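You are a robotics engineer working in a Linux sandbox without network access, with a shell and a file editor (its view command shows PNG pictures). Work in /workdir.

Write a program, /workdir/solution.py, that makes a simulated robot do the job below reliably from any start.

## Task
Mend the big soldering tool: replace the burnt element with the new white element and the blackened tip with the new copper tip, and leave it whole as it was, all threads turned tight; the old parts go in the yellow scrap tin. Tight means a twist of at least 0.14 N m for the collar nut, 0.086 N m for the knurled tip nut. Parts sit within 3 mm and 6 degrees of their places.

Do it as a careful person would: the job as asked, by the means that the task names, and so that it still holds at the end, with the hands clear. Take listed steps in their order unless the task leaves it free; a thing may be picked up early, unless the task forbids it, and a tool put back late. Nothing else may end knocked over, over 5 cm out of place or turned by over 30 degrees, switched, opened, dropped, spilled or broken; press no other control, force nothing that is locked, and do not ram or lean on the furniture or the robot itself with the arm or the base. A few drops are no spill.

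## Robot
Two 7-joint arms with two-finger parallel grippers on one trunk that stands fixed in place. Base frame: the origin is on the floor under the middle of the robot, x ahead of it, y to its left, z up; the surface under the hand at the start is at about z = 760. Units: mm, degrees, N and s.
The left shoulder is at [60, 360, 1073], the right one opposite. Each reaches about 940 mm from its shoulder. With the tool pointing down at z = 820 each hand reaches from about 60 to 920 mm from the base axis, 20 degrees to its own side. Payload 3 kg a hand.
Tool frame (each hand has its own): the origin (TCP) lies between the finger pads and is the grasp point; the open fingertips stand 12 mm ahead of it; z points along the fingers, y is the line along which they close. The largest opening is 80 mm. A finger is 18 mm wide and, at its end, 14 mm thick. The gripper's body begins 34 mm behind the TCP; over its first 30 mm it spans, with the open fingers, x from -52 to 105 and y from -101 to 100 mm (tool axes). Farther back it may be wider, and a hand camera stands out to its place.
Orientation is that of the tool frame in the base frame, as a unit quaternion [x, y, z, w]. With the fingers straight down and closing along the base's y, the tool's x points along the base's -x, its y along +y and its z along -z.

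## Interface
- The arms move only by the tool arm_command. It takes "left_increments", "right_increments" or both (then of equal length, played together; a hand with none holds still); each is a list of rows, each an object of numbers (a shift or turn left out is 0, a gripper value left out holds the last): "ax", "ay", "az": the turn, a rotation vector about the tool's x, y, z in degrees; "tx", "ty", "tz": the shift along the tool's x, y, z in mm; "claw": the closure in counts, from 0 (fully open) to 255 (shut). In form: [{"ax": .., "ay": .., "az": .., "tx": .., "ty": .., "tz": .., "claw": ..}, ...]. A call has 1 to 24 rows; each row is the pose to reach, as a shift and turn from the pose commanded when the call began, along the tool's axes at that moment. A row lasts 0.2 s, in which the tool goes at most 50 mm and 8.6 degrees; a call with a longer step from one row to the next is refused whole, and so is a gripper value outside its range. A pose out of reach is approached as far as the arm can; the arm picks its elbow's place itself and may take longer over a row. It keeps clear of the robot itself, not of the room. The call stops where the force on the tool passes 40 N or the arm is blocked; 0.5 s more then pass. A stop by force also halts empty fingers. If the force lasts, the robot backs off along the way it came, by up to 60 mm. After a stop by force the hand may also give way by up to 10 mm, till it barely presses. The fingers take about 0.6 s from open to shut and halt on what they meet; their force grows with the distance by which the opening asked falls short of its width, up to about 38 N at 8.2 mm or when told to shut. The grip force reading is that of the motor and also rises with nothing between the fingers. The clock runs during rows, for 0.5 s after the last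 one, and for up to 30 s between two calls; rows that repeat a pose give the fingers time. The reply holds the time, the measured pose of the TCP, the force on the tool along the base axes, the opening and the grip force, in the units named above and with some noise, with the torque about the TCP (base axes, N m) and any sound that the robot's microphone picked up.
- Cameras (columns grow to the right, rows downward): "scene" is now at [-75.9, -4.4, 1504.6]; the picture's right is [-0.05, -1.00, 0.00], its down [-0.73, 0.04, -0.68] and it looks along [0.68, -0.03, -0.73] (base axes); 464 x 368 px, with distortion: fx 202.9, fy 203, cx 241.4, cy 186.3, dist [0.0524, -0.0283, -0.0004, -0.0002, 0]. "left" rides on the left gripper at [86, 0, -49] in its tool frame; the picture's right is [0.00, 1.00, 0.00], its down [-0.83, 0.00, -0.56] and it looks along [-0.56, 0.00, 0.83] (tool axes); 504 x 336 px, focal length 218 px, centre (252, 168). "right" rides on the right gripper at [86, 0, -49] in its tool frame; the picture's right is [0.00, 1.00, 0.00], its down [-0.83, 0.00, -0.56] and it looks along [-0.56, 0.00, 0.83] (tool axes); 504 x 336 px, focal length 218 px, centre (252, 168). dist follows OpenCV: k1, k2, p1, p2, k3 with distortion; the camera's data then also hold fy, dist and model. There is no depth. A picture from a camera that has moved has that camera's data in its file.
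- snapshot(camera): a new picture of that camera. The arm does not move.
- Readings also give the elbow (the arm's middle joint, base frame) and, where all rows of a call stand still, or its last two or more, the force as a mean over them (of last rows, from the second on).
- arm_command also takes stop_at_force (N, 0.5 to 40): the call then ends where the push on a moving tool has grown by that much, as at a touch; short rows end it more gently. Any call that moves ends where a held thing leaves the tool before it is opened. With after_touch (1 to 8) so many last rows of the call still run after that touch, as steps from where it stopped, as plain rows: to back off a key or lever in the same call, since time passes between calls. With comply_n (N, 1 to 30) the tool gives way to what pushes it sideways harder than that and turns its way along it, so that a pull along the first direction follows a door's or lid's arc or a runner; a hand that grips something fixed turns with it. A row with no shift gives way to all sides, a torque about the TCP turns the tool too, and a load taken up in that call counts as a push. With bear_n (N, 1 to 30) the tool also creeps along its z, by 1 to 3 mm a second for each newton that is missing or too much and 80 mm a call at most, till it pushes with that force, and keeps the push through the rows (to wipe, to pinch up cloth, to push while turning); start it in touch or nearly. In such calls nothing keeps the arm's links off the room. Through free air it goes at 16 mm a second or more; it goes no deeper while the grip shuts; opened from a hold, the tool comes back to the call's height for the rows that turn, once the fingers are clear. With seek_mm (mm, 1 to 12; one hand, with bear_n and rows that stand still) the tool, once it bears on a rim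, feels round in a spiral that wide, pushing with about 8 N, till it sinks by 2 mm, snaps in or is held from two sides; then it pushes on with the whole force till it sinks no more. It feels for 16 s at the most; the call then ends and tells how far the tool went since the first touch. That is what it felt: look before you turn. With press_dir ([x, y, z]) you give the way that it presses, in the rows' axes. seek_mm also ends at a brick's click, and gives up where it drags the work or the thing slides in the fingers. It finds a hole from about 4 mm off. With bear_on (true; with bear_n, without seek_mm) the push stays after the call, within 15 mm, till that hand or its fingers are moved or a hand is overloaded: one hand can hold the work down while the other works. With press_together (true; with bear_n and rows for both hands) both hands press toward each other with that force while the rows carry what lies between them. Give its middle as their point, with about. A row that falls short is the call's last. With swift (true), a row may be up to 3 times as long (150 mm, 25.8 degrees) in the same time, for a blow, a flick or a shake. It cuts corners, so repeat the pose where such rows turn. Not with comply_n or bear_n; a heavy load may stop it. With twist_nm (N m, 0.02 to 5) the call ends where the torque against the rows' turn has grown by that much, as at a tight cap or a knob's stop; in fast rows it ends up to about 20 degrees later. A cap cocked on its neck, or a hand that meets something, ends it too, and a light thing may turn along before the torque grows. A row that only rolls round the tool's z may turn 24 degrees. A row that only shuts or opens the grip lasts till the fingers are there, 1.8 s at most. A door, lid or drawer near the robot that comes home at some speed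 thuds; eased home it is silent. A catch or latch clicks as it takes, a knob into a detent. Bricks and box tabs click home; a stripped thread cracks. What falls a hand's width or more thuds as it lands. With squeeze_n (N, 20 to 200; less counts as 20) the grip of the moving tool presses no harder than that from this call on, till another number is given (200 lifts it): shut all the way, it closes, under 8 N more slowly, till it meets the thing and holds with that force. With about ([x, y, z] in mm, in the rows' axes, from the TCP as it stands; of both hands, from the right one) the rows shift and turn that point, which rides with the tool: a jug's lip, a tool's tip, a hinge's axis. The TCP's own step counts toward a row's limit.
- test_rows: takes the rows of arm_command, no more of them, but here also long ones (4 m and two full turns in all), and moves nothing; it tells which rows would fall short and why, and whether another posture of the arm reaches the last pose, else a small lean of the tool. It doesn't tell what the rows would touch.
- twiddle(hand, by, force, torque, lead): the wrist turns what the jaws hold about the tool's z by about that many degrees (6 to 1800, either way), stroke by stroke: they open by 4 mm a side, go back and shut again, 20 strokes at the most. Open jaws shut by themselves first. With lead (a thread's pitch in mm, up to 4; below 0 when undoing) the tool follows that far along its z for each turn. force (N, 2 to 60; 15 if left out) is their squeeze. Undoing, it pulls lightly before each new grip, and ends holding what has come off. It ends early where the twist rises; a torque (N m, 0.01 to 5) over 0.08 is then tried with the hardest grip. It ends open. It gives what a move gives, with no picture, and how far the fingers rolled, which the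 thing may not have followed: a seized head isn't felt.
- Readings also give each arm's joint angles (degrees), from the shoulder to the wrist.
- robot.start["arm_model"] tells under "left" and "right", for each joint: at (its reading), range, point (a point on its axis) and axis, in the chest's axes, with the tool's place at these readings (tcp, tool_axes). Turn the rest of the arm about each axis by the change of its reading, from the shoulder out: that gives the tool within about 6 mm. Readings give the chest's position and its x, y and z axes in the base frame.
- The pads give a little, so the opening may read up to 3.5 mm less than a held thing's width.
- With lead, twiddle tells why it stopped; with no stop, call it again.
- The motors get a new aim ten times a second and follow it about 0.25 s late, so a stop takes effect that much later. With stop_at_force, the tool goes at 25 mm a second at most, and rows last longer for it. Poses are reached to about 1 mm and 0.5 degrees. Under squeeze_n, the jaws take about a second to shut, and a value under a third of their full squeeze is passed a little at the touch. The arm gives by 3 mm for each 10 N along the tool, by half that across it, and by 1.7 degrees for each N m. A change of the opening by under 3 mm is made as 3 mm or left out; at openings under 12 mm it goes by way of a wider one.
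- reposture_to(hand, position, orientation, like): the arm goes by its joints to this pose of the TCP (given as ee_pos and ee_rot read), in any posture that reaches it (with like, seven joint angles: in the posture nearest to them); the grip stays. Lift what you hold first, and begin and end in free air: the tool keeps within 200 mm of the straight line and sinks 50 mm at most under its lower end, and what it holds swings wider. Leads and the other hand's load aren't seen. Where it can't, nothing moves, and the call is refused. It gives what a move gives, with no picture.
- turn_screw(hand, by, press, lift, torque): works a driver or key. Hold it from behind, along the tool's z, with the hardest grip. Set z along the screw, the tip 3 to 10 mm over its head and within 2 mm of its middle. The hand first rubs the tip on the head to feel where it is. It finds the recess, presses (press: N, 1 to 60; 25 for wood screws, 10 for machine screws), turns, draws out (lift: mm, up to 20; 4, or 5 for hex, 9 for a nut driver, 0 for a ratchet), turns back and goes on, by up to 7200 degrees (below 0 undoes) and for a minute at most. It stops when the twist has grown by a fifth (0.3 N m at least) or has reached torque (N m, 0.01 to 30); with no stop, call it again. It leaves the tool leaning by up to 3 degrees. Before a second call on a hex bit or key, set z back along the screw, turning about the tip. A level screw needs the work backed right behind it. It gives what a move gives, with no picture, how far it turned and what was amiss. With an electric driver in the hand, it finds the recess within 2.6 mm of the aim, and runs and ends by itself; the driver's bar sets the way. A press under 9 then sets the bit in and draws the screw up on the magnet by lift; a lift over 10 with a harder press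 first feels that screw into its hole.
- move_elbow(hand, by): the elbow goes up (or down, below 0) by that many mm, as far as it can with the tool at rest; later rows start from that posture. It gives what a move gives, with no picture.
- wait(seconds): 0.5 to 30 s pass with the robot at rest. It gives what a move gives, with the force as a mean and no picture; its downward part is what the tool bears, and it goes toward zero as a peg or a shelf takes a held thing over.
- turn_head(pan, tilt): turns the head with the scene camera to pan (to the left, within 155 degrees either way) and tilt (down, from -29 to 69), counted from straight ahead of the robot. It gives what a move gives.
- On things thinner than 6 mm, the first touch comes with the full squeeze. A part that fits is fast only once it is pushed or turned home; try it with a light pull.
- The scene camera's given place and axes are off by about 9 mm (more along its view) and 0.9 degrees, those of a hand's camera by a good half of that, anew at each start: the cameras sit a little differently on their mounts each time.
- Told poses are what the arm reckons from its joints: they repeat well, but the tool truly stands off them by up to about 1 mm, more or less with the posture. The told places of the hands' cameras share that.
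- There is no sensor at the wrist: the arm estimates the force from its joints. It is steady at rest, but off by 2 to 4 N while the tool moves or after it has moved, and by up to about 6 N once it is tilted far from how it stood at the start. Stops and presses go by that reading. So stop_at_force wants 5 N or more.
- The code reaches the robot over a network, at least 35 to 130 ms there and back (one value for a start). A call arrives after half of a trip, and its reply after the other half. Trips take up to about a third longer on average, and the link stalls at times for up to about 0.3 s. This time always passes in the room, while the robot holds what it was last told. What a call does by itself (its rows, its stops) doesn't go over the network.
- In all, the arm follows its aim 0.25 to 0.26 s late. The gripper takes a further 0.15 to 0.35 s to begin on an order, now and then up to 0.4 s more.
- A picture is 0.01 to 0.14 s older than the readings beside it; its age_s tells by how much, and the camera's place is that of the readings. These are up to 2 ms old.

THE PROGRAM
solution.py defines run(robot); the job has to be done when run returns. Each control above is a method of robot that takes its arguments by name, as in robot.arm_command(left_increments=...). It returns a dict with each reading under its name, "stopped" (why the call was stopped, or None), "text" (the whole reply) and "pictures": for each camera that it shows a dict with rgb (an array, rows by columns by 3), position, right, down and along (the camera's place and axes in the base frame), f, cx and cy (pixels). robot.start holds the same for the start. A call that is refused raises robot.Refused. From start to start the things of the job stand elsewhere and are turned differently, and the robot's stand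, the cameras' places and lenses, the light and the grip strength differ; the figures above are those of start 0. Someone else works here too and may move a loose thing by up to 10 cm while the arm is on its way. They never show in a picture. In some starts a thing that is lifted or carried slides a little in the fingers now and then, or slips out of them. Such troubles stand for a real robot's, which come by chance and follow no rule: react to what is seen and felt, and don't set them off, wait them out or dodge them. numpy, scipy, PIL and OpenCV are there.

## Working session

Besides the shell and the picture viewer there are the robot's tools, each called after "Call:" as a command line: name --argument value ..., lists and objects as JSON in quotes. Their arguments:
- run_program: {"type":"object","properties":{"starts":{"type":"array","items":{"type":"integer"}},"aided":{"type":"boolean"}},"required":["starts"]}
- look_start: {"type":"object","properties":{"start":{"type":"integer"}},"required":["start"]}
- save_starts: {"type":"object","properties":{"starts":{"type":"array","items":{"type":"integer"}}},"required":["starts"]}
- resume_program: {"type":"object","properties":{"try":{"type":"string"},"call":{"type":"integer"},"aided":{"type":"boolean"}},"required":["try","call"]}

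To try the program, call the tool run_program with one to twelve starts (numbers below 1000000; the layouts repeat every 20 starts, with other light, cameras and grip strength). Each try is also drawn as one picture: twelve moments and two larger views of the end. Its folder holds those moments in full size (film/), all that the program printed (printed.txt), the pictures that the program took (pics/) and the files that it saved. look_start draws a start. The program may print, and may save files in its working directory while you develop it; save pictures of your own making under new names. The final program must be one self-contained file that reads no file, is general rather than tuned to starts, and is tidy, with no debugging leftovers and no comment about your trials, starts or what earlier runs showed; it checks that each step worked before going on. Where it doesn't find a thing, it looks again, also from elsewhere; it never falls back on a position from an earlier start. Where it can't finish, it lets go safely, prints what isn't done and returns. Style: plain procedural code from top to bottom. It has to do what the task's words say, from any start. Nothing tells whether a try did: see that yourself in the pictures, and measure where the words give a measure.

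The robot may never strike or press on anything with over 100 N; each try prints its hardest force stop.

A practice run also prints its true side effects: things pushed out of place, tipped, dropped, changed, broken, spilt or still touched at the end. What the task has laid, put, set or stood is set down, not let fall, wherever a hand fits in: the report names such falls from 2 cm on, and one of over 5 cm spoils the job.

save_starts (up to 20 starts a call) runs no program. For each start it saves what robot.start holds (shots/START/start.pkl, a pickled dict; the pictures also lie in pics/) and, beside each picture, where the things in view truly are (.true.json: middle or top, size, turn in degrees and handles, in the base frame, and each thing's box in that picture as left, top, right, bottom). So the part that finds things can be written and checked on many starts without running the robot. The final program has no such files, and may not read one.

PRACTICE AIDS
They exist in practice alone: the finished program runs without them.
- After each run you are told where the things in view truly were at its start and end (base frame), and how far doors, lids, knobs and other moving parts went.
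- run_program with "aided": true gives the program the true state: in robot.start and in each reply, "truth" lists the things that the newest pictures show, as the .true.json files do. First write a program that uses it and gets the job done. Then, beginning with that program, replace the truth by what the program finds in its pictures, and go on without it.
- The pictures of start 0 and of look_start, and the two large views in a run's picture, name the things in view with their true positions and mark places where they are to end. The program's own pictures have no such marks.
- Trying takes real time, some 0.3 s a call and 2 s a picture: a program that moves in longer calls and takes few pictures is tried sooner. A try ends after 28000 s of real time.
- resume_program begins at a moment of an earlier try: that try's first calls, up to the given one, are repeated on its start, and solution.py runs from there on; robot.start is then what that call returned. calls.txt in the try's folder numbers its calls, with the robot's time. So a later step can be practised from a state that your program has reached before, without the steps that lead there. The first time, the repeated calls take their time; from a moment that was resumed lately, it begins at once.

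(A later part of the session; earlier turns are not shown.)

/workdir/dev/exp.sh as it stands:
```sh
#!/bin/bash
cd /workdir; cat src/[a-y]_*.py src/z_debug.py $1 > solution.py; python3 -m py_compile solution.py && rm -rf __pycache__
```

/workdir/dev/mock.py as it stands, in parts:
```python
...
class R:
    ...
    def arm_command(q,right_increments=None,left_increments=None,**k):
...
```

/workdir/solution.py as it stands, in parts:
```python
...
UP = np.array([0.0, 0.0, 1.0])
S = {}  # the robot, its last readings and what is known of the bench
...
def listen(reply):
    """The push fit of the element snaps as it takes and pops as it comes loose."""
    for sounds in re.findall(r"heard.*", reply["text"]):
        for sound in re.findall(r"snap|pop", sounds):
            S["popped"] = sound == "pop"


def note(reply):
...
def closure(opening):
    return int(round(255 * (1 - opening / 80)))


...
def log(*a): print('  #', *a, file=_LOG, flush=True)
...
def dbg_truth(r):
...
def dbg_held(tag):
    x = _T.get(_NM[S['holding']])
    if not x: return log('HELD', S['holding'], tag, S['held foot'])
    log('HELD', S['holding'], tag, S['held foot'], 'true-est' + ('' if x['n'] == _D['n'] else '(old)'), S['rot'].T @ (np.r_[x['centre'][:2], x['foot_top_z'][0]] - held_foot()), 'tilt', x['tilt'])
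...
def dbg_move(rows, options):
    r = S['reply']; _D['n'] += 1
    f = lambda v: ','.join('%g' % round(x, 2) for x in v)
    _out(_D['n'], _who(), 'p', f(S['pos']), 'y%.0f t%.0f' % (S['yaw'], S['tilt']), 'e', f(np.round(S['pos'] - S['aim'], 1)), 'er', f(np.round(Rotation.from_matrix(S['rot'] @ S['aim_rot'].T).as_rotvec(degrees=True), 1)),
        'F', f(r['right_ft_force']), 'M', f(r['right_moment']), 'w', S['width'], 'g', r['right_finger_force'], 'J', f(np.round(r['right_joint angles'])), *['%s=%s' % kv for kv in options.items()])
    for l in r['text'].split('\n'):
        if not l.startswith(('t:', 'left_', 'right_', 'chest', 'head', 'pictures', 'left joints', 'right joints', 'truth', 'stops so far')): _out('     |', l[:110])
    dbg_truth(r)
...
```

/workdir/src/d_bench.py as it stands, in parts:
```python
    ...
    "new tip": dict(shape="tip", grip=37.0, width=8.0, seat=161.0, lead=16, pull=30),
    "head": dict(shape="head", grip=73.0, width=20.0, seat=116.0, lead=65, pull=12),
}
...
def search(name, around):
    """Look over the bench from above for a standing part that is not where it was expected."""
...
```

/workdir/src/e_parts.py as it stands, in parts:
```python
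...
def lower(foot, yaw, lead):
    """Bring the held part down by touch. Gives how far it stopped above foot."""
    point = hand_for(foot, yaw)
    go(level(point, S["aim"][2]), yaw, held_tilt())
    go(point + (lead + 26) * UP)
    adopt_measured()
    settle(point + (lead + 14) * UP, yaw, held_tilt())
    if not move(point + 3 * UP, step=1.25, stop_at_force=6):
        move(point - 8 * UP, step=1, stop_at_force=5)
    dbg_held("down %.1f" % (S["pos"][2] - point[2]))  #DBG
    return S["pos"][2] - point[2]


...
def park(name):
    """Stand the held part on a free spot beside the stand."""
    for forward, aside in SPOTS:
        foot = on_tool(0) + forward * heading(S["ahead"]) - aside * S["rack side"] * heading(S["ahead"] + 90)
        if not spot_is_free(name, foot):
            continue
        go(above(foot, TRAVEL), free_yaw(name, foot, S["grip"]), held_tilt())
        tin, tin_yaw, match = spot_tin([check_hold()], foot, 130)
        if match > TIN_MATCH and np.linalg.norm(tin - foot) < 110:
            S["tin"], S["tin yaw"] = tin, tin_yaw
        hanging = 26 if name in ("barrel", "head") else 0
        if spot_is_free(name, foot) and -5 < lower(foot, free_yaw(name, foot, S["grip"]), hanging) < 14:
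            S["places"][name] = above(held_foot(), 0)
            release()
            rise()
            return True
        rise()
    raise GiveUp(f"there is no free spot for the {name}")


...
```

View /workdir/pics/v7.png

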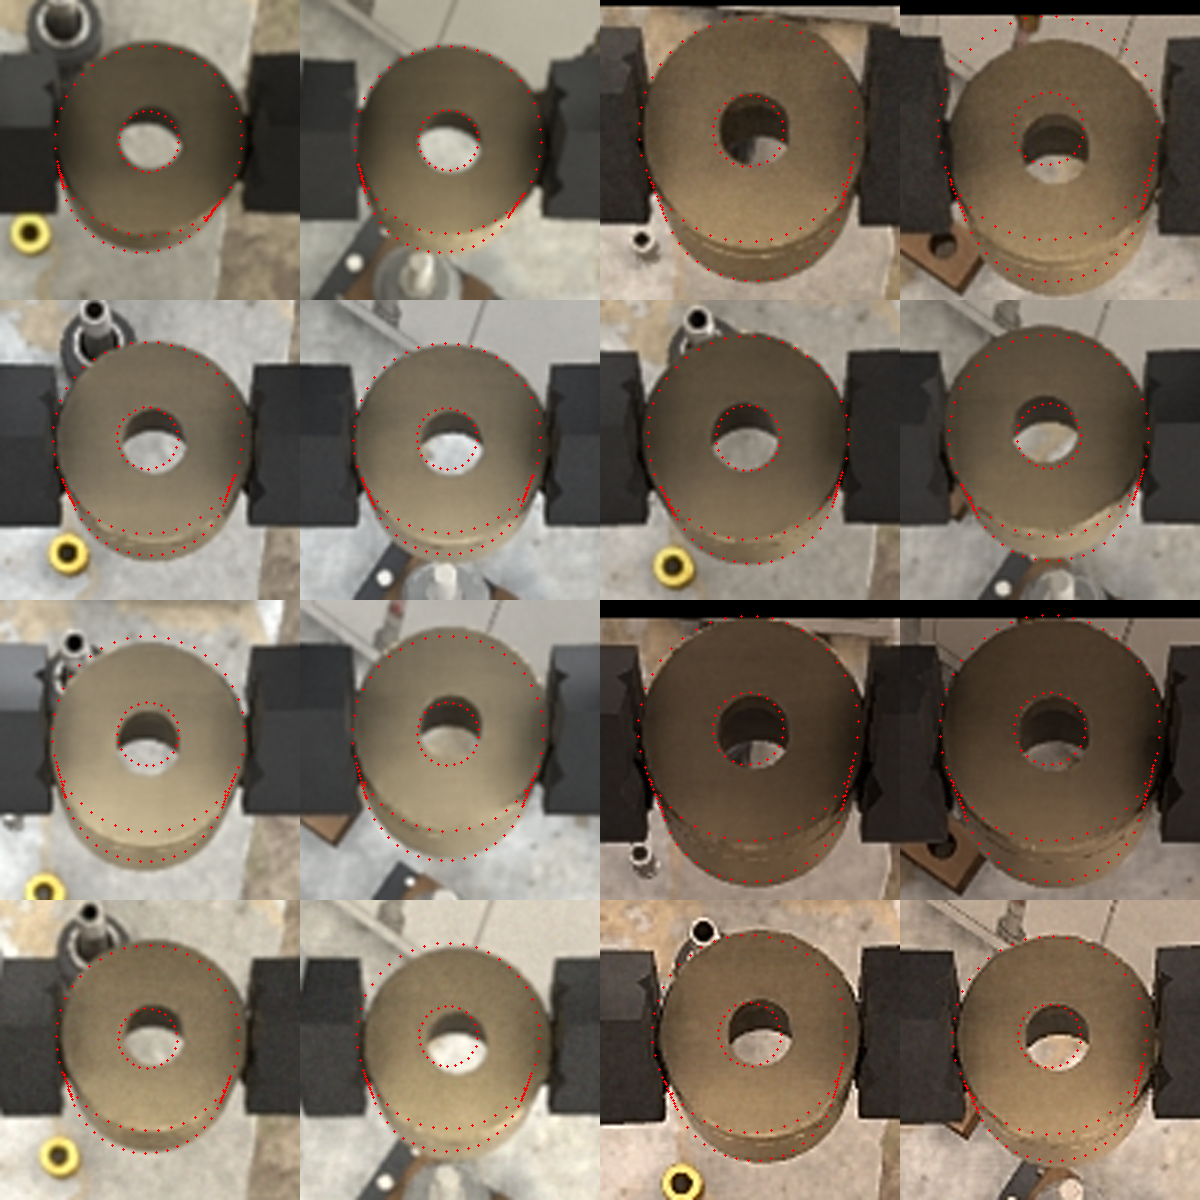

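```bash
cd /workdir; python3 - <<'E'
def sub(f, a, b, n=1):
    s=open(f).read(); assert s.count(a)==n,(f,a,s.count(a))
    open(f,'w').write(s.replace(a,b))
sub('src/d_bench.py','shape="head", grip=73.0','shape="head", grip=71.5')
sub('src/e_parts.py','move(point - 8 * UP, step=1, stop_at_force=5)\n    dbg_held("down','move(point - 16 * UP, step=1, stop_at_force=5)\n    dbg_held("down')
sub('src/e_parts.py','and -5 < lower(foot','and -13 < lower(foot')
E
cat > dev/sliptest.py <<'E'

# ---- practice experiment: let parts go on purpose at low heights
_rng = np.random.default_rng(int(_time.time() * 1000) % 100000)
_done = set()
_move0, _lower0 = move, lower
def _slip(tag):
    log('FORCED SLIP', S['holding'], tag)
    r = S['robot'].arm_command(right_increments=[{'claw': closure(S['width'] + 5)}]); listen(r); dbg_truth(r)
    note(S['robot'].arm_command(right_increments=[{'claw': 255}])); dbg_move([], {})
    raise Dropped
def _want(tag):
    key = (S['holding'], tag, S['holding'] in S['places'])
    if key in _done: return False
    _done.add(key)
    return _rng.random() < 0.3
def move(point, yaw=None, tilt=None, step=40.0, **options):
    caller = _sys._getframe(1).f_code.co_name
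    if S['holding'] and caller == 'take' and step == 4 and _want('lift'):
        h = _rng.uniform(15, 38)
        if not _move0(point - (38 - h) * UP, step=4, **options): _slip('lift %.0f' % h)
    if S['holding'] and caller == 'lower' and step == 1.25 and _want('down ' + _sys._getframe(2).f_code.co_name):
        h = min(_rng.uniform(10, 35), S['aim'][2] - point[2] + 2)
        if not _move0(point + (h - 3) * UP, step=1.25, **options): _slip('down %.0f %s' % (h, _sys._getframe(2).f_code.co_name))
    return _move0(point, yaw, tilt, step, **options)
E
dev/exp.sh dev/sliptest.py; tail -3 solution.py
```

```text
        h = min(_rng.uniform(10, 35), S['aim'][2] - point[2] + 2)
        if not _move0(point + (h - 3) * UP, step=1.25, **options): _slip('down %.0f %s' % (h, _sys._getframe(2).f_code.co_name))
    return _move0(point, yaw, tilt, step, **options)
```

Call:
run_program --starts '[120,121,122,123,124,125,128,133]' --aided true

```text
start 120: the program ran to its end; ended at 1486 s after 881 calls; force stops 0; side effects: none; picture: runs/042_start120/film.png
truly, at the start (base frame, mm): steel barrel middle [566.0, -142.0, 907.0], turned -135.0 degrees; vented heat shield middle [566.0, -142.0, 894.0], turned -135.0 degrees; copper tip middle [686.0, -64.0, 790.0], turned 45.0 degrees; tip sleeve middle [566.0, -142.0, 949.0], turned -135.0 degrees; white element middle [658.0, -92.0, 793.0], turned 45.0 degrees; collar nut middle [566.0, -142.0, 867.0], turned -135.0 degrees; knurled tip nut middle [566.0, -142.0, 936.0], turned -135.0 degrees; blackened tip middle [566.0, -142.0, 951.0], turned -135.0 degrees; scrap top [534.0, -53.0, 764.0], turned 58.0 degrees; soldering tool leaflet middle [691.0, -305.0, 888.0], turned -135.0 degrees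; dispenser cold tap lever middle [902.0, -89.0, 1021.0], turned to -0.0 degrees (shut 0.0, open 25.0); dispenser hot tap lever middle [980.0, -12.0, 1021.0], turned to -0.0 degrees (shut 0.0, open 25.0); yellow scrap tin middle [534.0, -53.0, 771.0], turned 58.0 degrees
truly, at the end (base frame, mm): steel barrel middle [566.0, -142.0, 907.0], turned -92.0 degrees; vented heat shield middle [566.0, -142.0, 894.0], turned -83.0 degrees; copper tip middle [566.0, -142.0, 951.0], turned 74.0 degrees; tip sleeve middle [566.0, -142.0, 949.0], turned -109.0 degrees; white element middle [566.0, -142.0, 883.0], turned -56.0 degrees; collar nut middle [566.0, -142.0, 867.0], turned 176.0 degrees; knurled tip nut middle [566.0, -142.0, 936.0], turned 44.0 degrees; burnt element middle [516.0, -47.0, 770.0], turned 145.0 degrees; blackened tip middle [545.0, -38.0, 769.0], turned -32.0 degrees; scrap top [534.0, -53.0, 764.0], turned 57.0 degrees; yellow scrap tin middle [534.0, -53.0, 771.0], turned 57.0 degrees; soldering tool leaflet middle [691.0, -305.0, 888.0], turned -135.0 degrees
truly, parts that move: dispenser cold tap lever turns from 0 (shut) to 25 (open) degrees: -0 at the start, -0 to -0 on the way, -0 at the end; dispenser hot tap lever turns from 0 (shut) to 25 (open) degrees: -0 at the start, -0 to -0 on the way, -0 at the end
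The soldering tool is mended, with both nuts tight.

start 121: the program ran to its end; ended at 468 s after 333 calls; force stops 0; side effects: none; picture: runs/042_start121/film.png
truly, at the start (base frame, mm): steel barrel middle [495.0, -71.0, 907.0], turned -135.0 degrees; vented heat shield middle [495.0, -71.0, 894.0], turned -135.0 degrees; copper tip middle [615.0, 7.0, 790.0], turned 45.0 degrees; tip sleeve middle [495.0, -71.0, 949.0], turned -135.0 degrees; white element middle [587.0, -21.0, 793.0], turned 45.0 degrees; collar nut middle [495.0, -71.0, 867.0], turned -135.0 degrees; knurled tip nut middle [495.0, -71.0, 936.0], turned -135.0 degrees; scrap top [547.0, 71.0, 764.0], turned -7.0 degrees; soldering tool leaflet middle [620.0, -234.0, 888.0], turned -135.0 degrees; black plant pot middle [905.0, -413.0, 1055.0], turned 50.0 degrees; black plant pot middle [905.0, -413.0, 1045.0], turned 80.0 degrees; black plant pot middle [905.0, -413.0, 1035.0], turned 50.0 degrees; black plant pot middle [905.0, -413.0, 1025.0], turned 110.0 degrees; yellow scrap tin middle [547.0, 71.0, 771.0], turned -7.0 degrees; black plant pot middle [905.0, -413.0, 1015.0], turned 80.0 degrees; black plant pot middle [905.0, -413.0, 1006.0], turned 50.0 degrees
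truly, at the end (base frame, mm): steel barrel middle [495.0, -71.0, 907.0], turned -113.0 degrees; vented heat shield middle [495.0, -71.0, 894.0], turned -113.0 degrees; copper tip middle [615.0, 7.0, 790.0], turned 45.0 degrees; white element middle [587.0, -21.0, 793.0], turned 45.0 degrees; collar nut middle [495.0, -71.0, 867.0], turned -135.0 degrees; knurled tip nut middle [349.0, -220.0, 770.0], turned -10.0 degrees; scrap top [547.0, 71.0, 764.0], turned -7.0 degrees; soldering tool leaflet middle [620.0, -234.0, 888.0], turned -135.0 degrees; yellow scrap tin middle [547.0, 71.0, 771.0], turned -7.0 degrees
truly, parts that move: dispenser cold tap lever turns from 0 (shut) to 25 (open) degrees: -0 at the start, -0 to -0 on the way, -0 at the end; dispenser hot tap lever turns from 0 (shut) to 25 (open) degrees: -0 at the start, -0 to -0 on the way, -0 at the end
Stopped because the tip nut could not be moved. Not done: take off the tip nut; take off the sleeve; scrap the blackened tip; undo the collar nut; lift off barrel, shield and collar; take off the spacer; scrap the burnt element; fit the white element; push the element home; put back the spacer; put back barrel, shield and collar; fit the copper tip; put back the sleeve; put back the tip nut; tighten the tip nut; tighten the collar nut; take the hand clear.

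start 122: the program ran to its end; ended at 1402 s after 885 calls; force stops 0; side effects: none; picture: runs/042_start122/film.png
truly, at the start (base frame, mm): steel barrel middle [450.0, -50.0, 907.0], turned -90.0 degrees; vented heat shield middle [450.0, -50.0, 894.0], turned -90.0 degrees; copper tip middle [480.0, 90.0, 790.0], turned 90.0 degrees; tip sleeve middle [450.0, -50.0, 949.0], turned -90.0 degrees; white element middle [480.0, 50.0, 793.0], turned 90.0 degrees; collar nut middle [450.0, -50.0, 867.0], turned -90.0 degrees; knurled tip nut middle [450.0, -50.0, 936.0], turned -90.0 degrees; blackened tip middle [450.0, -50.0, 951.0], turned -90.0 degrees; scrap top [409.0, 143.0, 764.0], turned -96.0 degrees; dispenser cold tap lever middle [651.0, 225.0, 1021.0], turned to -0.0 degrees (shut 0.0, open 25.0); dispenser hot tap lever middle [651.0, 335.0, 1021.0], turned to -0.0 degrees (shut 0.0, open 25.0); white water dispenser middle [768.0, 280.0, 1056.0], turned 90.0 degrees; yellow scrap tin middle [409.0, 143.0, 771.0], turned -96.0 degrees; soldering tool leaflet middle [654.0, -77.0, 888.0], turned -90.0 degrees
truly, at the end (base frame, mm): steel barrel middle [450.0, -50.0, 907.0], turned -53.0 degrees; vented heat shield middle [451.0, -50.0, 894.0], turned -51.0 degrees; copper tip middle [450.0, -50.0, 951.0], turned 105.0 degrees; tip sleeve middle [451.0, -50.0, 949.0], turned -66.0 degrees; white element middle [450.0, -50.0, 883.0], turned 0.0 degrees; collar nut middle [450.0, -50.0, 867.0], turned 97.0 degrees; knurled tip nut middle [450.0, -50.0, 936.0], turned 95.0 degrees; burnt element middle [396.0, 149.0, 770.0], turned 165.0 degrees; blackened tip middle [407.0, 159.0, 769.0], turned 10.0 degrees; scrap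 top [409.0, 143.0, 764.0], turned -96.0 degrees; dispenser hot tap lever middle [651.0, 335.0, 1021.0], turned to -0.0 degrees (shut 0.0, open 25.0); dispenser cold tap lever middle [651.0, 225.0, 1021.0], turned to -0.0 degrees (shut 0.0, open 25.0); soldering tool leaflet middle [654.0, -77.0, 888.0], turned -90.0 degrees; yellow scrap tin middle [409.0, 143.0, 771.0], turned -96.0 degrees; white water dispenser middle [768.0, 280.0, 1056.0], turned 90.0 degrees
truly, parts that move: dispenser cold tap lever turns from 0 (shut) to 25 (open) degrees: -0 at the start, -0 to -0 on the way, -0 at the end; dispenser hot tap lever turns from 0 (shut) to 25 (open) degrees: -0 at the start, -0 to -0 on the way, -0 at the end
The soldering tool is mended, with both nuts tight.

start 123: the program ran to its end; ended at 1687 s after 1087 calls; force stops 1, the hardest at 40 N; side effects: none; picture: runs/042_start123/film.png
truly, at the start (base frame, mm): steel barrel middle [636.0, -142.0, 907.0], turned -135.0 degrees; vented heat shield middle [636.0, -142.0, 894.0], turned -135.0 degrees; copper tip middle [757.0, -64.0, 790.0], turned 45.0 degrees; tip sleeve middle [636.0, -142.0, 949.0], turned -135.0 degrees; white element middle [728.0, -92.0, 793.0], turned 45.0 degrees; collar nut middle [636.0, -142.0, 867.0], turned -135.0 degrees; knurled tip nut middle [636.0, -142.0, 936.0], turned -135.0 degrees; blackened tip middle [636.0, -142.0, 951.0], turned -135.0 degrees; scrap top [701.0, 20.0, 764.0], turned -135.0 degrees; yellow scrap tin middle [701.0, 20.0, 771.0], turned -135.0 degrees
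truly, at the end (base frame, mm): steel barrel middle [637.0, -142.0, 907.0], turned 75.0 degrees; vented heat shield middle [636.0, -142.0, 894.0], turned 59.0 degrees; copper tip middle [637.0, -143.0, 951.0], turned -177.0 degrees; tip sleeve middle [636.0, -142.0, 949.0], turned 104.0 degrees; white element middle [636.0, -142.0, 883.0], turned -39.0 degrees; collar nut middle [636.0, -142.0, 867.0], turned -38.0 degrees; knurled tip nut middle [637.0, -142.0, 936.0], turned -141.0 degrees; burnt element middle [709.0, 40.0, 770.0], turned -36.0 degrees; blackened tip middle [725.0, 29.0, 769.0], turned 169.0 degrees; scrap top [702.0, 19.0, 764.0], turned -135.0 degrees; dispenser cold tap lever middle [973.0, -89.0, 1021.0], turned to -0.0 degrees (shut 0.0, open 25.0); yellow scrap tin middle [702.0, 19.0, 771.0], turned -135.0 degrees; soldering tool leaflet middle [761.0, -305.0, 888.0], turned -135.0 degrees
truly, parts that move: dispenser cold tap lever turns from 0 (shut) to 25 (open) degrees: -0 at the start, -0 to -0 on the way, -0 at the end; dispenser hot tap lever turns from 0 (shut) to 25 (open) degrees: -0 at the start, -0 to -0 on the way, -0 at the end
The soldering tool is mended, with both nuts tight.

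start 124: the program ran to its end; ended at 910 s after 606 calls; force stops 0; side effects: none; picture: runs/042_start124/film.png
truly, at the start (base frame, mm): steel barrel middle [601.0, -106.0, 907.0], turned -135.0 degrees; vented heat shield middle [601.0, -106.0, 894.0], turned -135.0 degrees; copper tip middle [721.0, -28.0, 790.0], turned 45.0 degrees; tip sleeve middle [601.0, -106.0, 949.0], turned -135.0 degrees; white element middle [693.0, -57.0, 793.0], turned 45.0 degrees; collar nut middle [601.0, -106.0, 867.0], turned -135.0 degrees; knurled tip nut middle [601.0, -106.0, 936.0], turned -135.0 degrees; blackened tip middle [601.0, -106.0, 951.0], turned -135.0 degrees; scrap top [660.0, 35.0, 764.0], turned 151.0 degrees; soldering tool leaflet middle [726.0, -269.0, 888.0], turned -135.0 degrees; yellow scrap tin middle [660.0, 35.0, 771.0], turned 151.0 degrees
truly, at the end (base frame, mm): steel barrel middle [601.0, -105.0, 907.0], turned -123.0 degrees; vented heat shield middle [602.0, -105.0, 894.0], turned -110.0 degrees; copper tip middle [721.0, -28.0, 790.0], turned 45.0 degrees; tip sleeve middle [513.0, -169.0, 769.0], turned 13.0 degrees; white element middle [601.0, -106.0, 883.0], turned -31.0 degrees; collar nut middle [601.0, -106.0, 874.0], turned 128.0 degrees; knurled tip nut middle [466.0, -155.0, 768.0], turned 41.0 degrees; burnt element middle [637.0, 38.0, 770.0], turned 75.0 degrees; blackened tip middle [657.0, 53.0, 769.0], turned -123.0 degrees; scrap top [660.0, 35.0, 764.0], turned 151.0 degrees; soldering tool leaflet middle [726.0, -269.0, 888.0], turned -135.0 degrees; yellow scrap tin middle [660.0, 35.0, 771.0], turned 151.0 degrees; dispenser cold tap lever middle [938.0, -54.0, 1021.0], turned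 to -0.0 degrees (shut 0.0, open 25.0)
truly, parts that move: dispenser cold tap lever turns from 0 (shut) to 25 (open) degrees: -0 at the start, -0 to -0 on the way, -0 at the end; dispenser hot tap lever turns from 0 (shut) to 25 (open) degrees: -0 at the start, -0 to -0 on the way, -0 at the end
Stopped because the barrel could not be moved. Not done: put back barrel, shield and collar; fit the copper tip; put back the sleeve; put back the tip nut; tighten the tip nut; tighten the collar nut; take the hand clear.

start 125: the program ran to its end; ended at 1481 s after 893 calls; force stops 0; side effects: none; picture: runs/042_start125/film.png
truly, at the start (base frame, mm): steel barrel middle [530.0, -35.0, 907.0], turned -135.0 degrees; vented heat shield middle [530.0, -35.0, 894.0], turned -135.0 degrees; copper tip middle [651.0, 42.0, 790.0], turned 45.0 degrees; tip sleeve middle [530.0, -35.0, 949.0], turned -135.0 degrees; white element middle [622.0, 14.0, 793.0], turned 45.0 degrees; collar nut middle [530.0, -35.0, 867.0], turned -135.0 degrees; knurled tip nut middle [530.0, -35.0, 936.0], turned -135.0 degrees; blackened tip middle [530.0, -35.0, 951.0], turned -135.0 degrees; scrap top [523.0, 73.0, 764.0], turned -174.0 degrees; dispenser cold tap lever middle [867.0, 17.0, 1021.0], turned to -0.0 degrees (shut 0.0, open 25.0); dispenser hot tap lever middle [945.0, 95.0, 1021.0], turned to -0.0 degrees (shut 0.0, open 25.0); soldering tool leaflet middle [655.0, -199.0, 888.0], turned -135.0 degrees; yellow scrap tin middle [523.0, 73.0, 771.0], turned -174.0 degrees; black plant pot middle [940.0, -378.0, 1055.0], turned 50.0 degrees; black plant pot middle [940.0, -378.0, 1045.0], turned 80.0 degrees; black plant pot middle [940.0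, -378.0, 1035.0], turned 50.0 degrees
truly, at the end (base frame, mm): vented heat shield middle [530.0, -36.0, 894.0], turned -101.0 degrees; copper tip middle [530.0, -36.0, 951.0], turned 59.0 degrees; tip sleeve middle [530.0, -36.0, 949.0], turned -104.0 degrees; white element middle [530.0, -35.0, 883.0], turned -35.0 degrees; collar nut middle [530.0, -35.0, 867.0], turned -21.0 degrees; knurled tip nut middle [530.0, -36.0, 936.0], turned 25.0 degrees; burnt element middle [527.0, 99.0, 770.0], turned -102.0 degrees; blackened tip middle [512.0, 79.0, 769.0], turned 61.0 degrees; scrap top [523.0, 74.0, 764.0], turned -174.0 degrees; yellow scrap tin middle [523.0, 74.0, 771.0], turned -174.0 degrees; soldering tool leaflet middle [655.0, -199.0, 888.0], turned -135.0 degrees
truly, parts that move: dispenser cold tap lever turns from 0 (shut) to 25 (open) degrees: -0 at the start, -0 to -0 on the way, -0 at the end; dispenser hot tap lever turns from 0 (shut) to 25 (open) degrees: -0 at the start, -0 to -0 on the way, -0 at the end
The soldering tool is mended, with both nuts tight.

start 128: the program ran to its end; ended at 1442 s after 892 calls; force stops 0; side effects: none; picture: runs/042_start128/film.png
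truly, at the start (base frame, mm): steel barrel middle [450.0, -150.0, 907.0], turned -90.0 degrees; vented heat shield middle [450.0, -150.0, 894.0], turned -90.0 degrees; copper tip middle [480.0, -10.0, 790.0], turned 90.0 degrees; tip sleeve middle [450.0, -150.0, 949.0], turned -90.0 degrees; white element middle [480.0, -50.0, 793.0], turned 90.0 degrees; collar nut middle [450.0, -150.0, 867.0], turned -90.0 degrees; knurled tip nut middle [450.0, -150.0, 936.0], turned -90.0 degrees; blackened tip middle [450.0, -150.0, 951.0], turned -90.0 degrees; scrap top [421.0, 60.0, 764.0], turned 89.0 degrees; dispenser cold tap lever middle [651.0, 125.0, 1021.0], turned to -0.0 degrees (shut 0.0, open 25.0); dispenser hot tap lever middle [651.0, 235.0, 1021.0], turned to -0.0 degrees (shut 0.0, open 25.0); white water dispenser middle [768.0, 180.0, 1056.0], turned 90.0 degrees; soldering tool leaflet middle [654.0, -177.0, 888.0], turned -90.0 degrees
truly, at the end (base frame, mm): steel barrel middle [450.0, -150.0, 907.0], turned -52.0 degrees; vented heat shield middle [450.0, -149.0, 894.0], turned -22.0 degrees; copper tip middle [450.0, -150.0, 951.0], turned 170.0 degrees; tip sleeve middle [450.0, -150.0, 949.0], turned -56.0 degrees; white element middle [450.0, -150.0, 883.0], turned -111.0 degrees; collar nut middle [450.0, -150.0, 869.0], turned 148.0 degrees; knurled tip nut middle [450.0, -150.0, 936.0], turned 84.0 degrees; burnt element middle [448.0, 63.0, 770.0], turned 173.0 degrees; blackened tip middle [420.0, 77.0, 769.0], turned 2.0 degrees; scrap top [421.0, 60.0, 764.0], turned 90.0 degrees; dispenser hot tap lever middle [651.0, 235.0, 1021.0], turned to -0.0 degrees (shut 0.0, open 25.0); dispenser cold tap lever middle [651.0, 125.0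, 1021.0], turned to -0.0 degrees (shut 0.0, open 25.0); soldering tool leaflet middle [654.0, -177.0, 888.0], turned -90.0 degrees; yellow scrap tin middle [421.0, 60.0, 771.0], turned 90.0 degrees
truly, parts that move: dispenser cold tap lever turns from 0 (shut) to 25 (open) degrees: -0 at the start, -0 to -0 on the way, -0 at the end; dispenser hot tap lever turns from 0 (shut) to 25 (open) degrees: -0 at the start, -0 to -0 on the way, -0 at the end
The soldering tool is mended, with both nuts tight.

start 133: the program ran to its end; ended at 1675 s after 1096 calls; force stops 0; side effects: none; picture: runs/042_start133/film.png
truly, at the start (base frame, mm): steel barrel middle [566.0, -71.0, 907.0], turned -135.0 degrees; vented heat shield middle [566.0, -71.0, 894.0], turned -135.0 degrees; copper tip middle [686.0, 7.0, 790.0], turned 45.0 degrees; tip sleeve middle [566.0, -71.0, 949.0], turned -135.0 degrees; white element middle [658.0, -21.0, 793.0], turned 45.0 degrees; collar nut middle [566.0, -71.0, 867.0], turned -135.0 degrees; knurled tip nut middle [566.0, -71.0, 936.0], turned -135.0 degrees; blackened tip middle [566.0, -71.0, 951.0], turned -135.0 degrees; scrap top [631.0, 91.0, 764.0], turned -135.0 degrees; soldering tool leaflet middle [691.0, -234.0, 888.0], turned -135.0 degrees; dispenser cold tap lever middle [902.0, -18.0, 1021.0], turned to -0.0 degrees (shut 0.0, open 25.0); dispenser hot tap lever middle [980.0, 59.0, 1021.0], turned to -0.0 degrees (shut 0.0, open 25.0); yellow scrap tin middle [631.0, 91.0, 771.0], turned -135.0 degrees
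truly, at the end (base frame, mm): vented heat shield middle [566.0, -71.0, 894.0], turned -85.0 degrees; copper tip middle [566.0, -71.0, 951.0], turned 67.0 degrees; tip sleeve middle [566.0, -71.0, 949.0], turned -96.0 degrees; white element middle [566.0, -71.0, 883.0], turned -39.0 degrees; collar nut middle [566.0, -71.0, 867.0], turned -28.0 degrees; knurled tip nut middle [566.0, -71.0, 936.0], turned 48.0 degrees; burnt element middle [650.0, 70.0, 770.0], turned 134.0 degrees; blackened tip middle [638.0, 106.0, 769.0], turned -38.0 degrees; scrap top [631.0, 90.0, 764.0], turned -135.0 degrees; soldering tool leaflet middle [691.0, -234.0, 888.0], turned -135.0 degrees; yellow scrap tin middle [631.0, 90.0, 771.0], turned -135.0 degrees; dispenser cold tap lever middle [902.0, -18.0, 1021.0], turned to -0.0 degrees (shut 0.0, open 25.0)
truly, parts that move: dispenser cold tap lever turns from 0 (shut) to 25 (open) degrees: -0 at the start, -0 to -0 on the way, -0 at the end; dispenser hot tap lever turns from 0 (shut) to 25 (open) degrees: -0 at the start, -0 to -0 on the way, -0 at the end
The soldering tool is mended, with both nuts tight.
```

```bash
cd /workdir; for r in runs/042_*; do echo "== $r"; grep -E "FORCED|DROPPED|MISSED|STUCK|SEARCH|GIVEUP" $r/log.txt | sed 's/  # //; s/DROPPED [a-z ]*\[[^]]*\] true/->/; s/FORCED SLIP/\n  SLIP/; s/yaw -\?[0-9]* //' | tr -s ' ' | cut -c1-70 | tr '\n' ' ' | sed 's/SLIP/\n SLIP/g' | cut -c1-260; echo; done
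```

```text
== runs/042_start120
  
 SLIP sleeve down 13 park -> [ -3.5 -1. -30.5] tilt 0   
 SLIP new element lift 21 -> [ -1.2 -0.8 -78.6] tilt 0 

== runs/042_start121
  
 SLIP tip nut down 13 park -> [ -0.3 0.5 -29.6] tilt 0   
 SLIP tip nut lift 30 -> [ -6.1 -6.9 -50.5] tilt 90 SEARCH tip nut [ 355.5 -130.2 759.5] 0.33 MISSED tip nut None 16.7 MISSED tip nut None 16.7 SEARCH tip nut [ 356.7 -131.8 759.1] 0.32 MISSED tip nut None 16.7 SEARCH tip nut [ 356.3 -131.7 759.3] 0.33 MISSED 

== runs/042_start122
  
 SLIP tip nut lift 15 -> [ 0.3 -0.2 -32.5] tilt 0   
 SLIP sleeve lift 34 -> [ 0.3 0.4 -52.6] tilt 0   
 SLIP new element down 21 feel_in -> [ -0.7 -0.3 -75.3] tilt 0   
 SLIP spacer lift 33 -> [ 6.4 2.2 -52.8] tilt 0 

== runs/042_start123
  
 SLIP tip nut lift 18 -> [ 0. 0.2 -37.5] tilt 0   
 SLIP tip nut down 13 park -> [ 3. 1.6 -32. ] tilt 0   
 SLIP tip nut lift 21 -> [ -0.3 0.1 -40. ] tilt 0   
 SLIP new tip lift 28 -> [ -0.6 -0.7 -65.8] tilt 3   
 SLIP sleeve lift 17 -> [ 0.1 -20.8 -37.3] tilt 0 SEARCH sleeve [ 550. -223.8 761.5] 0.33   
 SLIP head down 17 park -> [ 0.9 -0.5 -91. ] tilt 1 

== runs/042_start124
  
 SLIP sleeve down 13 park -> [ 1.5 -0.9 -28.7] tilt 0   
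 SLIP sleeve lift 27 -> [ 1.8 -0.4 -43.5] tilt 0   
 SLIP spacer lift 37 -> [ 1. -0.2 -54.6] tilt 0   
 SLIP spacer down 13 park -> [ 8.4 5. -30.8] tilt 0   
 SLIP old element lift 32 -> [ 1.3 -0.8 -83.8] tilt 0   
 SLIP barrel down 27 feel_in -> [ 1. -0.2 -84. ] tilt 0 STUCK barrel [ 0.1 -0.7 7.9] STUCK barrel [-0.4 0.1 7.7] STUCK barrel [-0.1 -0.2 7.8] STUCK barrel [-0.5 -0.8 7.1] STUCK barrel [ 0.2 -0.4 6.8] STUCK barrel [ 0.1 -0.1 8. ] STUCK barrel [-0.2 0. 7.1] GIVE

== runs/042_start125
  
 SLIP new tip lift 18 -> [ -0.6 0.6 -54.7] tilt 1   
 SLIP sleeve down 22 feel_in -> [ -1.5 0. -41. ] tilt 0 -> [ -4.8 -2.3 -56.6] tilt 37   
 SLIP head lift 34 -> [ -1. 0.5 -106.3] tilt 0 

== runs/042_start128
  
 SLIP tip nut lift 37 -> [ 1.6 0.9 -56.3] tilt 0   
 SLIP barrel lift 30 -> [ 0.6 -0.2 -90.5] tilt 0 STUCK barrel [ 0.2 -0.8 7.4]   
 SLIP spacer lift 24 -> [ 0.7 0.7 -45.2] tilt 0 

== runs/042_start133
-> [ 0.7 0.7 -59. ] tilt 0   
 SLIP barrel lift 35 -> [ 1.3 1.3 -93.7] tilt 0   
 SLIP barrel down 19 feel_in -> [ 0.8 -0.6 -78.4] tilt 0 STUCK barrel [ 0.1 -0.2 7.9]   
 SLIP sleeve down 14 feel_in -> [ 0.6 -0.5 -32.9] tilt 1   
 SLIP tip nut down 11 feel_in -> [ 2.3 -0.1 -29.9] tilt 0 STUCK tip nut [0.4 0.2 9.1] STUCK tip nut [ 0.2 -0.6 7.6] STUCK tip nut [ 0.2 -0.5 6.7] STUCK tip nut [ 0.4 -0.3 8.3]   
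 SLIP head lift 36 -> [ 1.2 0.2 -108.1] tilt 0 STUCK head [-0.8 -0.1 7.4]   
 SLIP head down 12 park -> [ -0.1 0.3 -85.3] tilt 0   
 SLIP head lift 22 -> [ 1.5 -0.3 -94.9] tilt 0 
```

```bash
cd /workdir; grep -E "COLLAR|TIGHTEN" runs/042_start128/log.txt | cut -c1-150; tail -32 runs/042_start128/log.txt | grep -v "^      T" | cut -c1-200
```

```text
  # COLLAR 88.3 0.33 true [ 1.4 -0.6 -2. ] yaw -90 tilt 0
  # COLLAR 94.4 0.32 true [ 1.4 -0.6  5. ] yaw 178 tilt 0
  # COLLAR 94.3 0.30 true [ 1.4 -0.6  5. ] yaw 39 tilt 0
  # COLLAR 94.5 0.30 true [ 1.4 -0.6  5. ] yaw -52 tilt 0
  # TIGHTEN 1554 1 [-0.16, -0.17, 0.39] true [ 1.4 -0.6  5. ] yaw -130 tilt 0
  # TIGHTEN 1483 2 [-0.16, -0.23, 0.5] true [ 1.4 -0.6  4. ] yaw 145 tilt 0
  # TIGHTEN 1434 3 [-0.12, -0.14, 0.32] true [ 1.4 -0.6  4. ] yaw 84 tilt 0
  # COLLAR 92.3 0.30 true [ 1.4 -0.6  4. ] yaw 82 tilt 0
  # TIGHTEN 1549 1 [-0.07, -0.42, 0.54] true [ 1.4 -0.6  4. ] yaw -1 tilt 0
  # TIGHTEN 1459 0 [-0.24, -0.42, 0.52] true [ 1.4 -0.6  3. ] yaw -92 tilt 0
  # TIGHTEN 1389 1 [-0.21, -0.3, 0.35] true [ 1.4 -0.6  3. ] yaw -175 tilt 0
  # TIGHTEN 1325 2 [-0.15, -0.33, 0.36] true [ 1.4 -0.6  2. ] yaw 109 tilt 0
  # TIGHTEN 1235 0 [-0.29, -0.46, 0.35] true [ 1.4 -0.6  2. ] yaw 18 tilt 0
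  # TIGHTEN 1183 1 [-0.09, -0.4, 0.38] true [ 1.4 -0.6  1. ] yaw -47 tilt 0
  # TIGHTEN 1117 2 [-0.31, -0.39, 0.45] true [ 1.4 -0.6  1. ] yaw -127 tilt 0
  # TIGHTEN 1047 3 [-0.06, -0.37, 0.3] true [ 1.4 -0.6  0. ] yaw 149 tilt 0
  # COLLAR 90.0 0.35 true [ 1.4 -0.6  1. ] yaw 148 tilt 0
  # TIGHTEN 1183 1 [-0.09, -0.4, 0.38] true [ 1.4 -0.6  1. ] yaw -47 tilt 0
868 jaws<tighten_collar<close_up p 447.3,-144.9,877 y116 t-77 e 0,1.8,-0.5 er 0.1,0.1,0.4 F -2.4,-1.4,-1.4 M -0.05,-0.35,0.37 w 54.2 g 0.1 J 32,30,21,126,-66,97,-19
869 swing<tighten_collar<close_up p 445.2,-149.5,877.7 y180 t-77 e -0.4,-0.1,0.2 er -0.1,0.1,0.4 F -0.1,1.3,-0.4 M -0.19,-0.19,-0.25 w 54.2 g 0.0 J 27,9,16,161,-136,71,-10
870 jaws<grip_collar<tighten_collar p 445.4,-149.4,877.4 y180 t-77 e -0.2,0,-0.1 er -0.1,0.1,0.4 F -0.6,0.9,0 M -0.1,-0.22,-0.32 w 38.2 g 29.1 J 27,10,16,161,-136,71,-9
871 swing<tighten_collar<close_up p 447.7,-145.1,876.8 y114 t-77 e 0,0,0 er 0,0,0 F 0.4,-1.4,-0.6 M -0.3,-0.34,0.49 w 38.2 g 28.3 J 33,30,20,125,-64,98,-20 twist_nm=0.6
     | stopped in row 11 (right hand): the torque grew by the amount asked; the commanded pose is now the measured on
872 swing<tighten_collar<close_up p 448.7,-144.6,876.7 y101 t-77 e 0.7,1.9,-0.5 er 0.3,0.3,-0.1 F 6.1,1.6,-1.9 M -0.31,-0.39,0.45 w 38.2 g 29.1 J 33,35,19,116,-55,104,-19
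  # TIGHTEN 1117 2 [-0.31, -0.39, 0.45] true [ 1.4 -0.6  1. ] yaw -127 tilt 0
873 jaws<tighten_collar<close_up p 448.6,-144.5,876.7 y101 t-77 e 0.6,2,-0.5 er 0.1,0.3,-0.2 F -2,-2.2,-1.7 M -0.19,-0.28,0.23 w 54.2 g 0.0 J 33,35,19,116,-55,104,-19
874 swing<tighten_collar<close_up p 445.3,-149.3,877.1 y180 t-77 e -0.3,0.1,-0.1 er 0.1,-0,0.3 F 0.7,0.1,-0.5 M -0.14,-0.16,-0.28 w 54.2 g 0.1 J 28,10,15,161,-135,71,-9
875 jaws<grip_collar<tighten_collar p 445.4,-149.6,877.2 y180 t-77 e -0.2,-0.2,0 er 0.2,-0.1,0.2 F 0.8,0,-0.4 M -0.09,-0.11,-0.19 w 38.4 g 29.0 J 28,10,15,161,-135,71,-9
876 swing<tighten_collar<close_up p 447.9,-145,876.6 y111 t-77 e 0,0,0 er 0,0,0 F 1.4,0.6,-1.7 M -0.39,-0.6,0.48 w 38.4 g 29.3 J 34,31,19,123,-62,98,-19 twist_nm=0.6
     | stopped in row 12 (right hand): the torque grew by the amount asked; the commanded pose is now the measured on
877 swing<tighten_collar<close_up p 449,-144.5,876.5 y98 t-77 e 0.8,1.9,-0.3 er 0.1,-0.1,0.1 F 3.2,1.3,-0.1 M -0.06,-0.37,0.3 w 38.4 g 29.3 J 34,35,18,114,-53,104,-18
  # TIGHTEN 1047 3 [-0.06, -0.37, 0.3] true [ 1.4 -0.6  0. ] yaw 149 tilt 0
878 jaws<tighten_collar<close_up p 448.8,-144.5,876.4 y98 t-77 e 0.6,1.9,-0.4 er 0.1,-0.1,0.1 F -2.7,-1.9,0.2 M 0,-0.37,0.32 w 54.4 g 0.1 J 34,36,18,114,-53,104,-18
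879 swing<tighten_collar<close_up p 445.9,-147.1,876.9 y133 t-77 e -0.6,0.1,0.1 er -0.3,-0.1,0.5 F -1.6,-1.4,-0.8 M -0.15,-0.22,0.14 w 54.4 g 0.0 J 34,23,20,138,-80,88,-19
880 look<collar_lift<tighten_collar p 399,-97.9,891.7 y133 t-77 e -0.6,-0.2,-0 er -0.3,-0.2,0.5 F -2.1,-2.3,-0.6 M -0.2,-0.39,0.23 w 58.4 g 0.1 J 39,23,24,135,-72,93,-20
881 snap right look<collar_lift<tighten_collar
  # COLLAR 90.0 0.35 true [ 1.4 -0.6  1. ] yaw 148 tilt 0
882 jaws<leave_collar<tighten_collar p 399.1,-98,891.7 y133 t-77 e -0.5,-0.3,-0 er -0.3,-0.1,0.3 F -2,-2.4,-0.5 M -0.2,-0.38,0.24 w 58.4 g 0.2 J 39,23,24,135,-72,93,-20
883 leave_collar<tighten_collar<close_up p 399.1,-98,891.7 y133 t-77 e -0.5,-0.3,-0 er -0.3,-0.1,0.5 F -2.1,-2.3,-0.6 M -0.2,-0.39,0.24 w 58.4 g 0.0 J 39,23,24,135,-72,93,-20
884 leave_collar<tighten_collar<close_up p 399.6,-97.7,1037.1 y133 t-77 e -0,0,0.1 er -0.1,0.1,0.4 F -1.3,-0.1,-1.8 M -0.36,-0.43,0.02 w 58.4 g 0.1 J 38,0,27,139,-66,93,-38
885 rise<leave_collar<tighten_collar p 399.4,-97.4,1037.3 y133 t0 e -0.2,0.3,0.3 er 0.2,-0.2,0.5 F 0,0,-1.3 M -0.12,-0.02,0.13 w 58.4 g 0.0 J 40,-18,-2,144,-1,54,-95
  # STEP take the hand clear
886 withdraw<run p 399,-97.8,1137.3 y133 t0 e -0.6,-0.1,0.3 er 0.2,-0.3,0.4 F -0.2,0.1,-0.7 M -0.14,0.05,0 w 58.4 g 0.0 J 40,-24,-2,133,-1,70,-95
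```

```bash
cd /workdir; cat > dev/collar2.py <<'E'
import re,glob,sys
for d in sorted(sum([glob.glob('/workdir/runs/%s*'%a) for a in sys.argv[1:]],[])):
    L=open(d+'/log.txt').read().split('\n'); out=[]; prev=1620; py=None; g=None; C=[]
    for i,l in enumerate(L):
        m=re.match(r'  # COLLAR (\S+)',l)
        if m: C.append(float(m[1])); prev=1620
        m=re.match(r'  # TIGHTEN (-?\d+) (\d) \[(.*?)\] true(\(old\))? \[(.*?)\] yaw (-?\d+)',l)
        if m:
            nxt=next(x for x in L[i+1:] if ' jaws<' in x); mo=float(re.search(r' M (\S+)',nxt)[1].split(',')[2])
            g=[re.search(r' g (\S+)',x)[1] for x in L[max(0,i-8):i] if 'grip_collar' in x][-1:]
            y=int(m[6]); dy='' if py is None else (py-y+90)%360-90; py=y
            out.append((prev-int(m[1]),int(m[2]),float(m[3].split(',')[2])-mo,dy)); prev=int(m[1])
    if not out: continue
    free=[o for o in out if o[3]=='' or o[3]>35]; tight=[o for o in out if o[3]!='' and o[3]<=35]
    print(d[-9:],'g',g,'seen %.1f'%(C[-1]-C[0]),'n',len(free),'false',[o[0] for o in free[:-1] if o[1]],'dM %.2f..%.2f'%(min(o[2] for o in free[:-1]),max(o[2] for o in free[:-1])),'| end',' '.join('%d%s/%.2f/%s'%(o[0],'s'*(o[1]>0),o[2],o[3]) for o in out[len(free)-1:]))
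E
python3 dev/collar2.py 036 040 041 042 | cut -c1-220; grep -il crack runs/*/log.txt
```

```text
6_start61 g ['30.0'] seen 0.5 n 14 false [] dM -0.10..0.10 | end 90/0.09/89 7s/0.32/4 18s/-0.02/0 89/0.53/0
6_start62 g ['30.1'] seen 0.4 n 14 false [] dM -0.07..0.32 | end 90/0.22/90 90/0.74/0 34s/0.55/0 19s/0.38/0 3s/0.62/0 825s/0.42/0 15s/0.64/0 19s/0.62/0
6_start63 g ['27.2'] seen -2.6 n 14 false [89, 91, 82] dM -0.09..0.07 | end 63s/0.41/52 15s/0.25/0 15s/0.38/0
6_start64 g ['38.7'] seen 0.0 n 14 false [] dM -0.11..0.25 | end 90/0.16/90 4s/0.56/1 6s/0.47/0 3s/0.35/0
6_start73 g ['34.9'] seen 0.6 n 14 false [88, 90, 89] dM -0.07..0.05 | end 63s/0.48/61 9s/0.41/0 11s/0.54/0
0_start80 g ['33.5'] seen -0.1 n 14 false [] dM -0.04..0.12 | end 90/0.84/87 2s/0.42/0 0s/0.34/0 1s/0.30/0
0_start82 g ['28.2'] seen 0.0 n 14 false [] dM -0.24..0.06 | end 90/0.07/90 37s/0.03/3 82s/0.59/0 90/0.04/0 3s/0.29/0 14s/0.61/0 26s/0.91/0
0_start85 g ['22.8'] seen 1.4 n 14 false [] dM -0.05..0.09 | end 90/0.24/88 21s/0.48/1 20s/0.54/0 20s/0.59/0
0_start88 g ['40.1'] seen -0.5 n 14 false [] dM -0.05..0.27 | end 90/0.23/90 21s/0.69/1 88s/0.65/0 2s/0.40/0
0_start89 g ['32.1'] seen -0.5 n 14 false [] dM -0.23..0.04 | end 90/0.18/89 90/0.37/7 58s/0.73/0 58s/0.30/0 26s/0.72/0
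0_start91 g ['39.7'] seen -2.6 n 14 false [] dM -0.02..0.19 | end 90/0.28/89 4s/0.44/1 1s/0.29/0 1s/0.49/0
0_start95 g ['22.9'] seen -1.6 n 14 false [] dM -0.12..0.20 | end 90/0.35/90 25s/0.65/5 90/0.27/0 24s/0.43/0 90/0.13/0 90/0.09/0 89/0.20/0
_start100 g ['28.1'] seen 0.3 n 14 false [] dM -0.13..0.09 | end 90/0.13/89 28s/0.45/8 29s/0.27/-1 27s/0.58/1
_start101 g ['39.1'] seen 0.0 n 14 false [] dM -0.22..0.12 | end 90/0.26/89 8s/0.48/2 90/-0.04/0 6s/0.58/0 90/0.36/0 5s/0.50/0 23s/0.60/0 7s/0.34/0
_start102 g ['25.8'] seen 1.9 n 14 false [90] dM -0.26..0.17 | end 76s/0.62/72 75s/0.38/0 73s/0.09/0 73s/0.26/0 78s/0.44/0
_start103 g ['27.3'] seen 1.6 n 14 false [] dM -0.10..0.11 | end 90/0.18/89 71s/0.52/6 26s/0.37/0 90/0.23/0 90/0.37/0 25s/0.51/0 24s/0.22/0 26s/0.55/0
_start105 g ['26.7'] seen -0.1 n 14 false [] dM -0.11..0.06 | end 90/0.34/86 90/0.34/0 90/0.62/0 90/0.23/0 90/0.36/0
_start108 g ['23.7'] seen -2.2 n 14 false [] dM -0.09..0.14 | end 90/0.14/88 82s/0.43/1 15s/-0.09/0 43s/0.48/0
_start111 g ['27.5'] seen 0.1 n 14 false [] dM -0.22..0.18 | end 90/0.20/90 17s/0.06/2 86s/0.52/0 9s/0.21/0
_start113 g ['26.8'] seen 0.4 n 14 false [] dM -0.19..0.27 | end 90/0.47/89 41s/0.52/0 90/0.58/0 90/0.31/0 21s/0.40/0 90/0.34/0 39s/0.58/0
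_start120 g ['22.3'] seen -0.3 n 14 false [] dM -0.11..0.15 | end 90/0.35/89 90/0.26/3 90/0.44/0 90/0.35/0 17s/0.30/0 89/0.16/0
_start122 g ['24.2'] seen 0.7 n 14 false [] dM 0.00..0.11 | end 90/0.19/89 24s/0.55/2 18s/0.22/0 20s/0.55/0
_start123 g ['42.3'] seen -1.1 n 14 false [91] dM -0.08..0.20 | end 76s/0.74/77 5s/0.62/0 15s/0.57/0
_start125 g ['25.9'] seen -0.2 n 14 false [] dM -0.22..0.13 | end 90/0.20/87 90/0.27/0 90/0.36/0 90/0.19/0 90/0.34/0
_start128 g ['29.0'] seen 1.7 n 11 false [66, 71, 49, 71, 70, 64, 52, 66] dM 0.00..0.22 | end 70s/-0.02/84
_start133 g ['27.4'] seen -0.1 n 14 false [] dM -0.19..0.19 | end 90/0.32/85 19s/0.46/0 88s/0.19/0 46s/0.36/0
```

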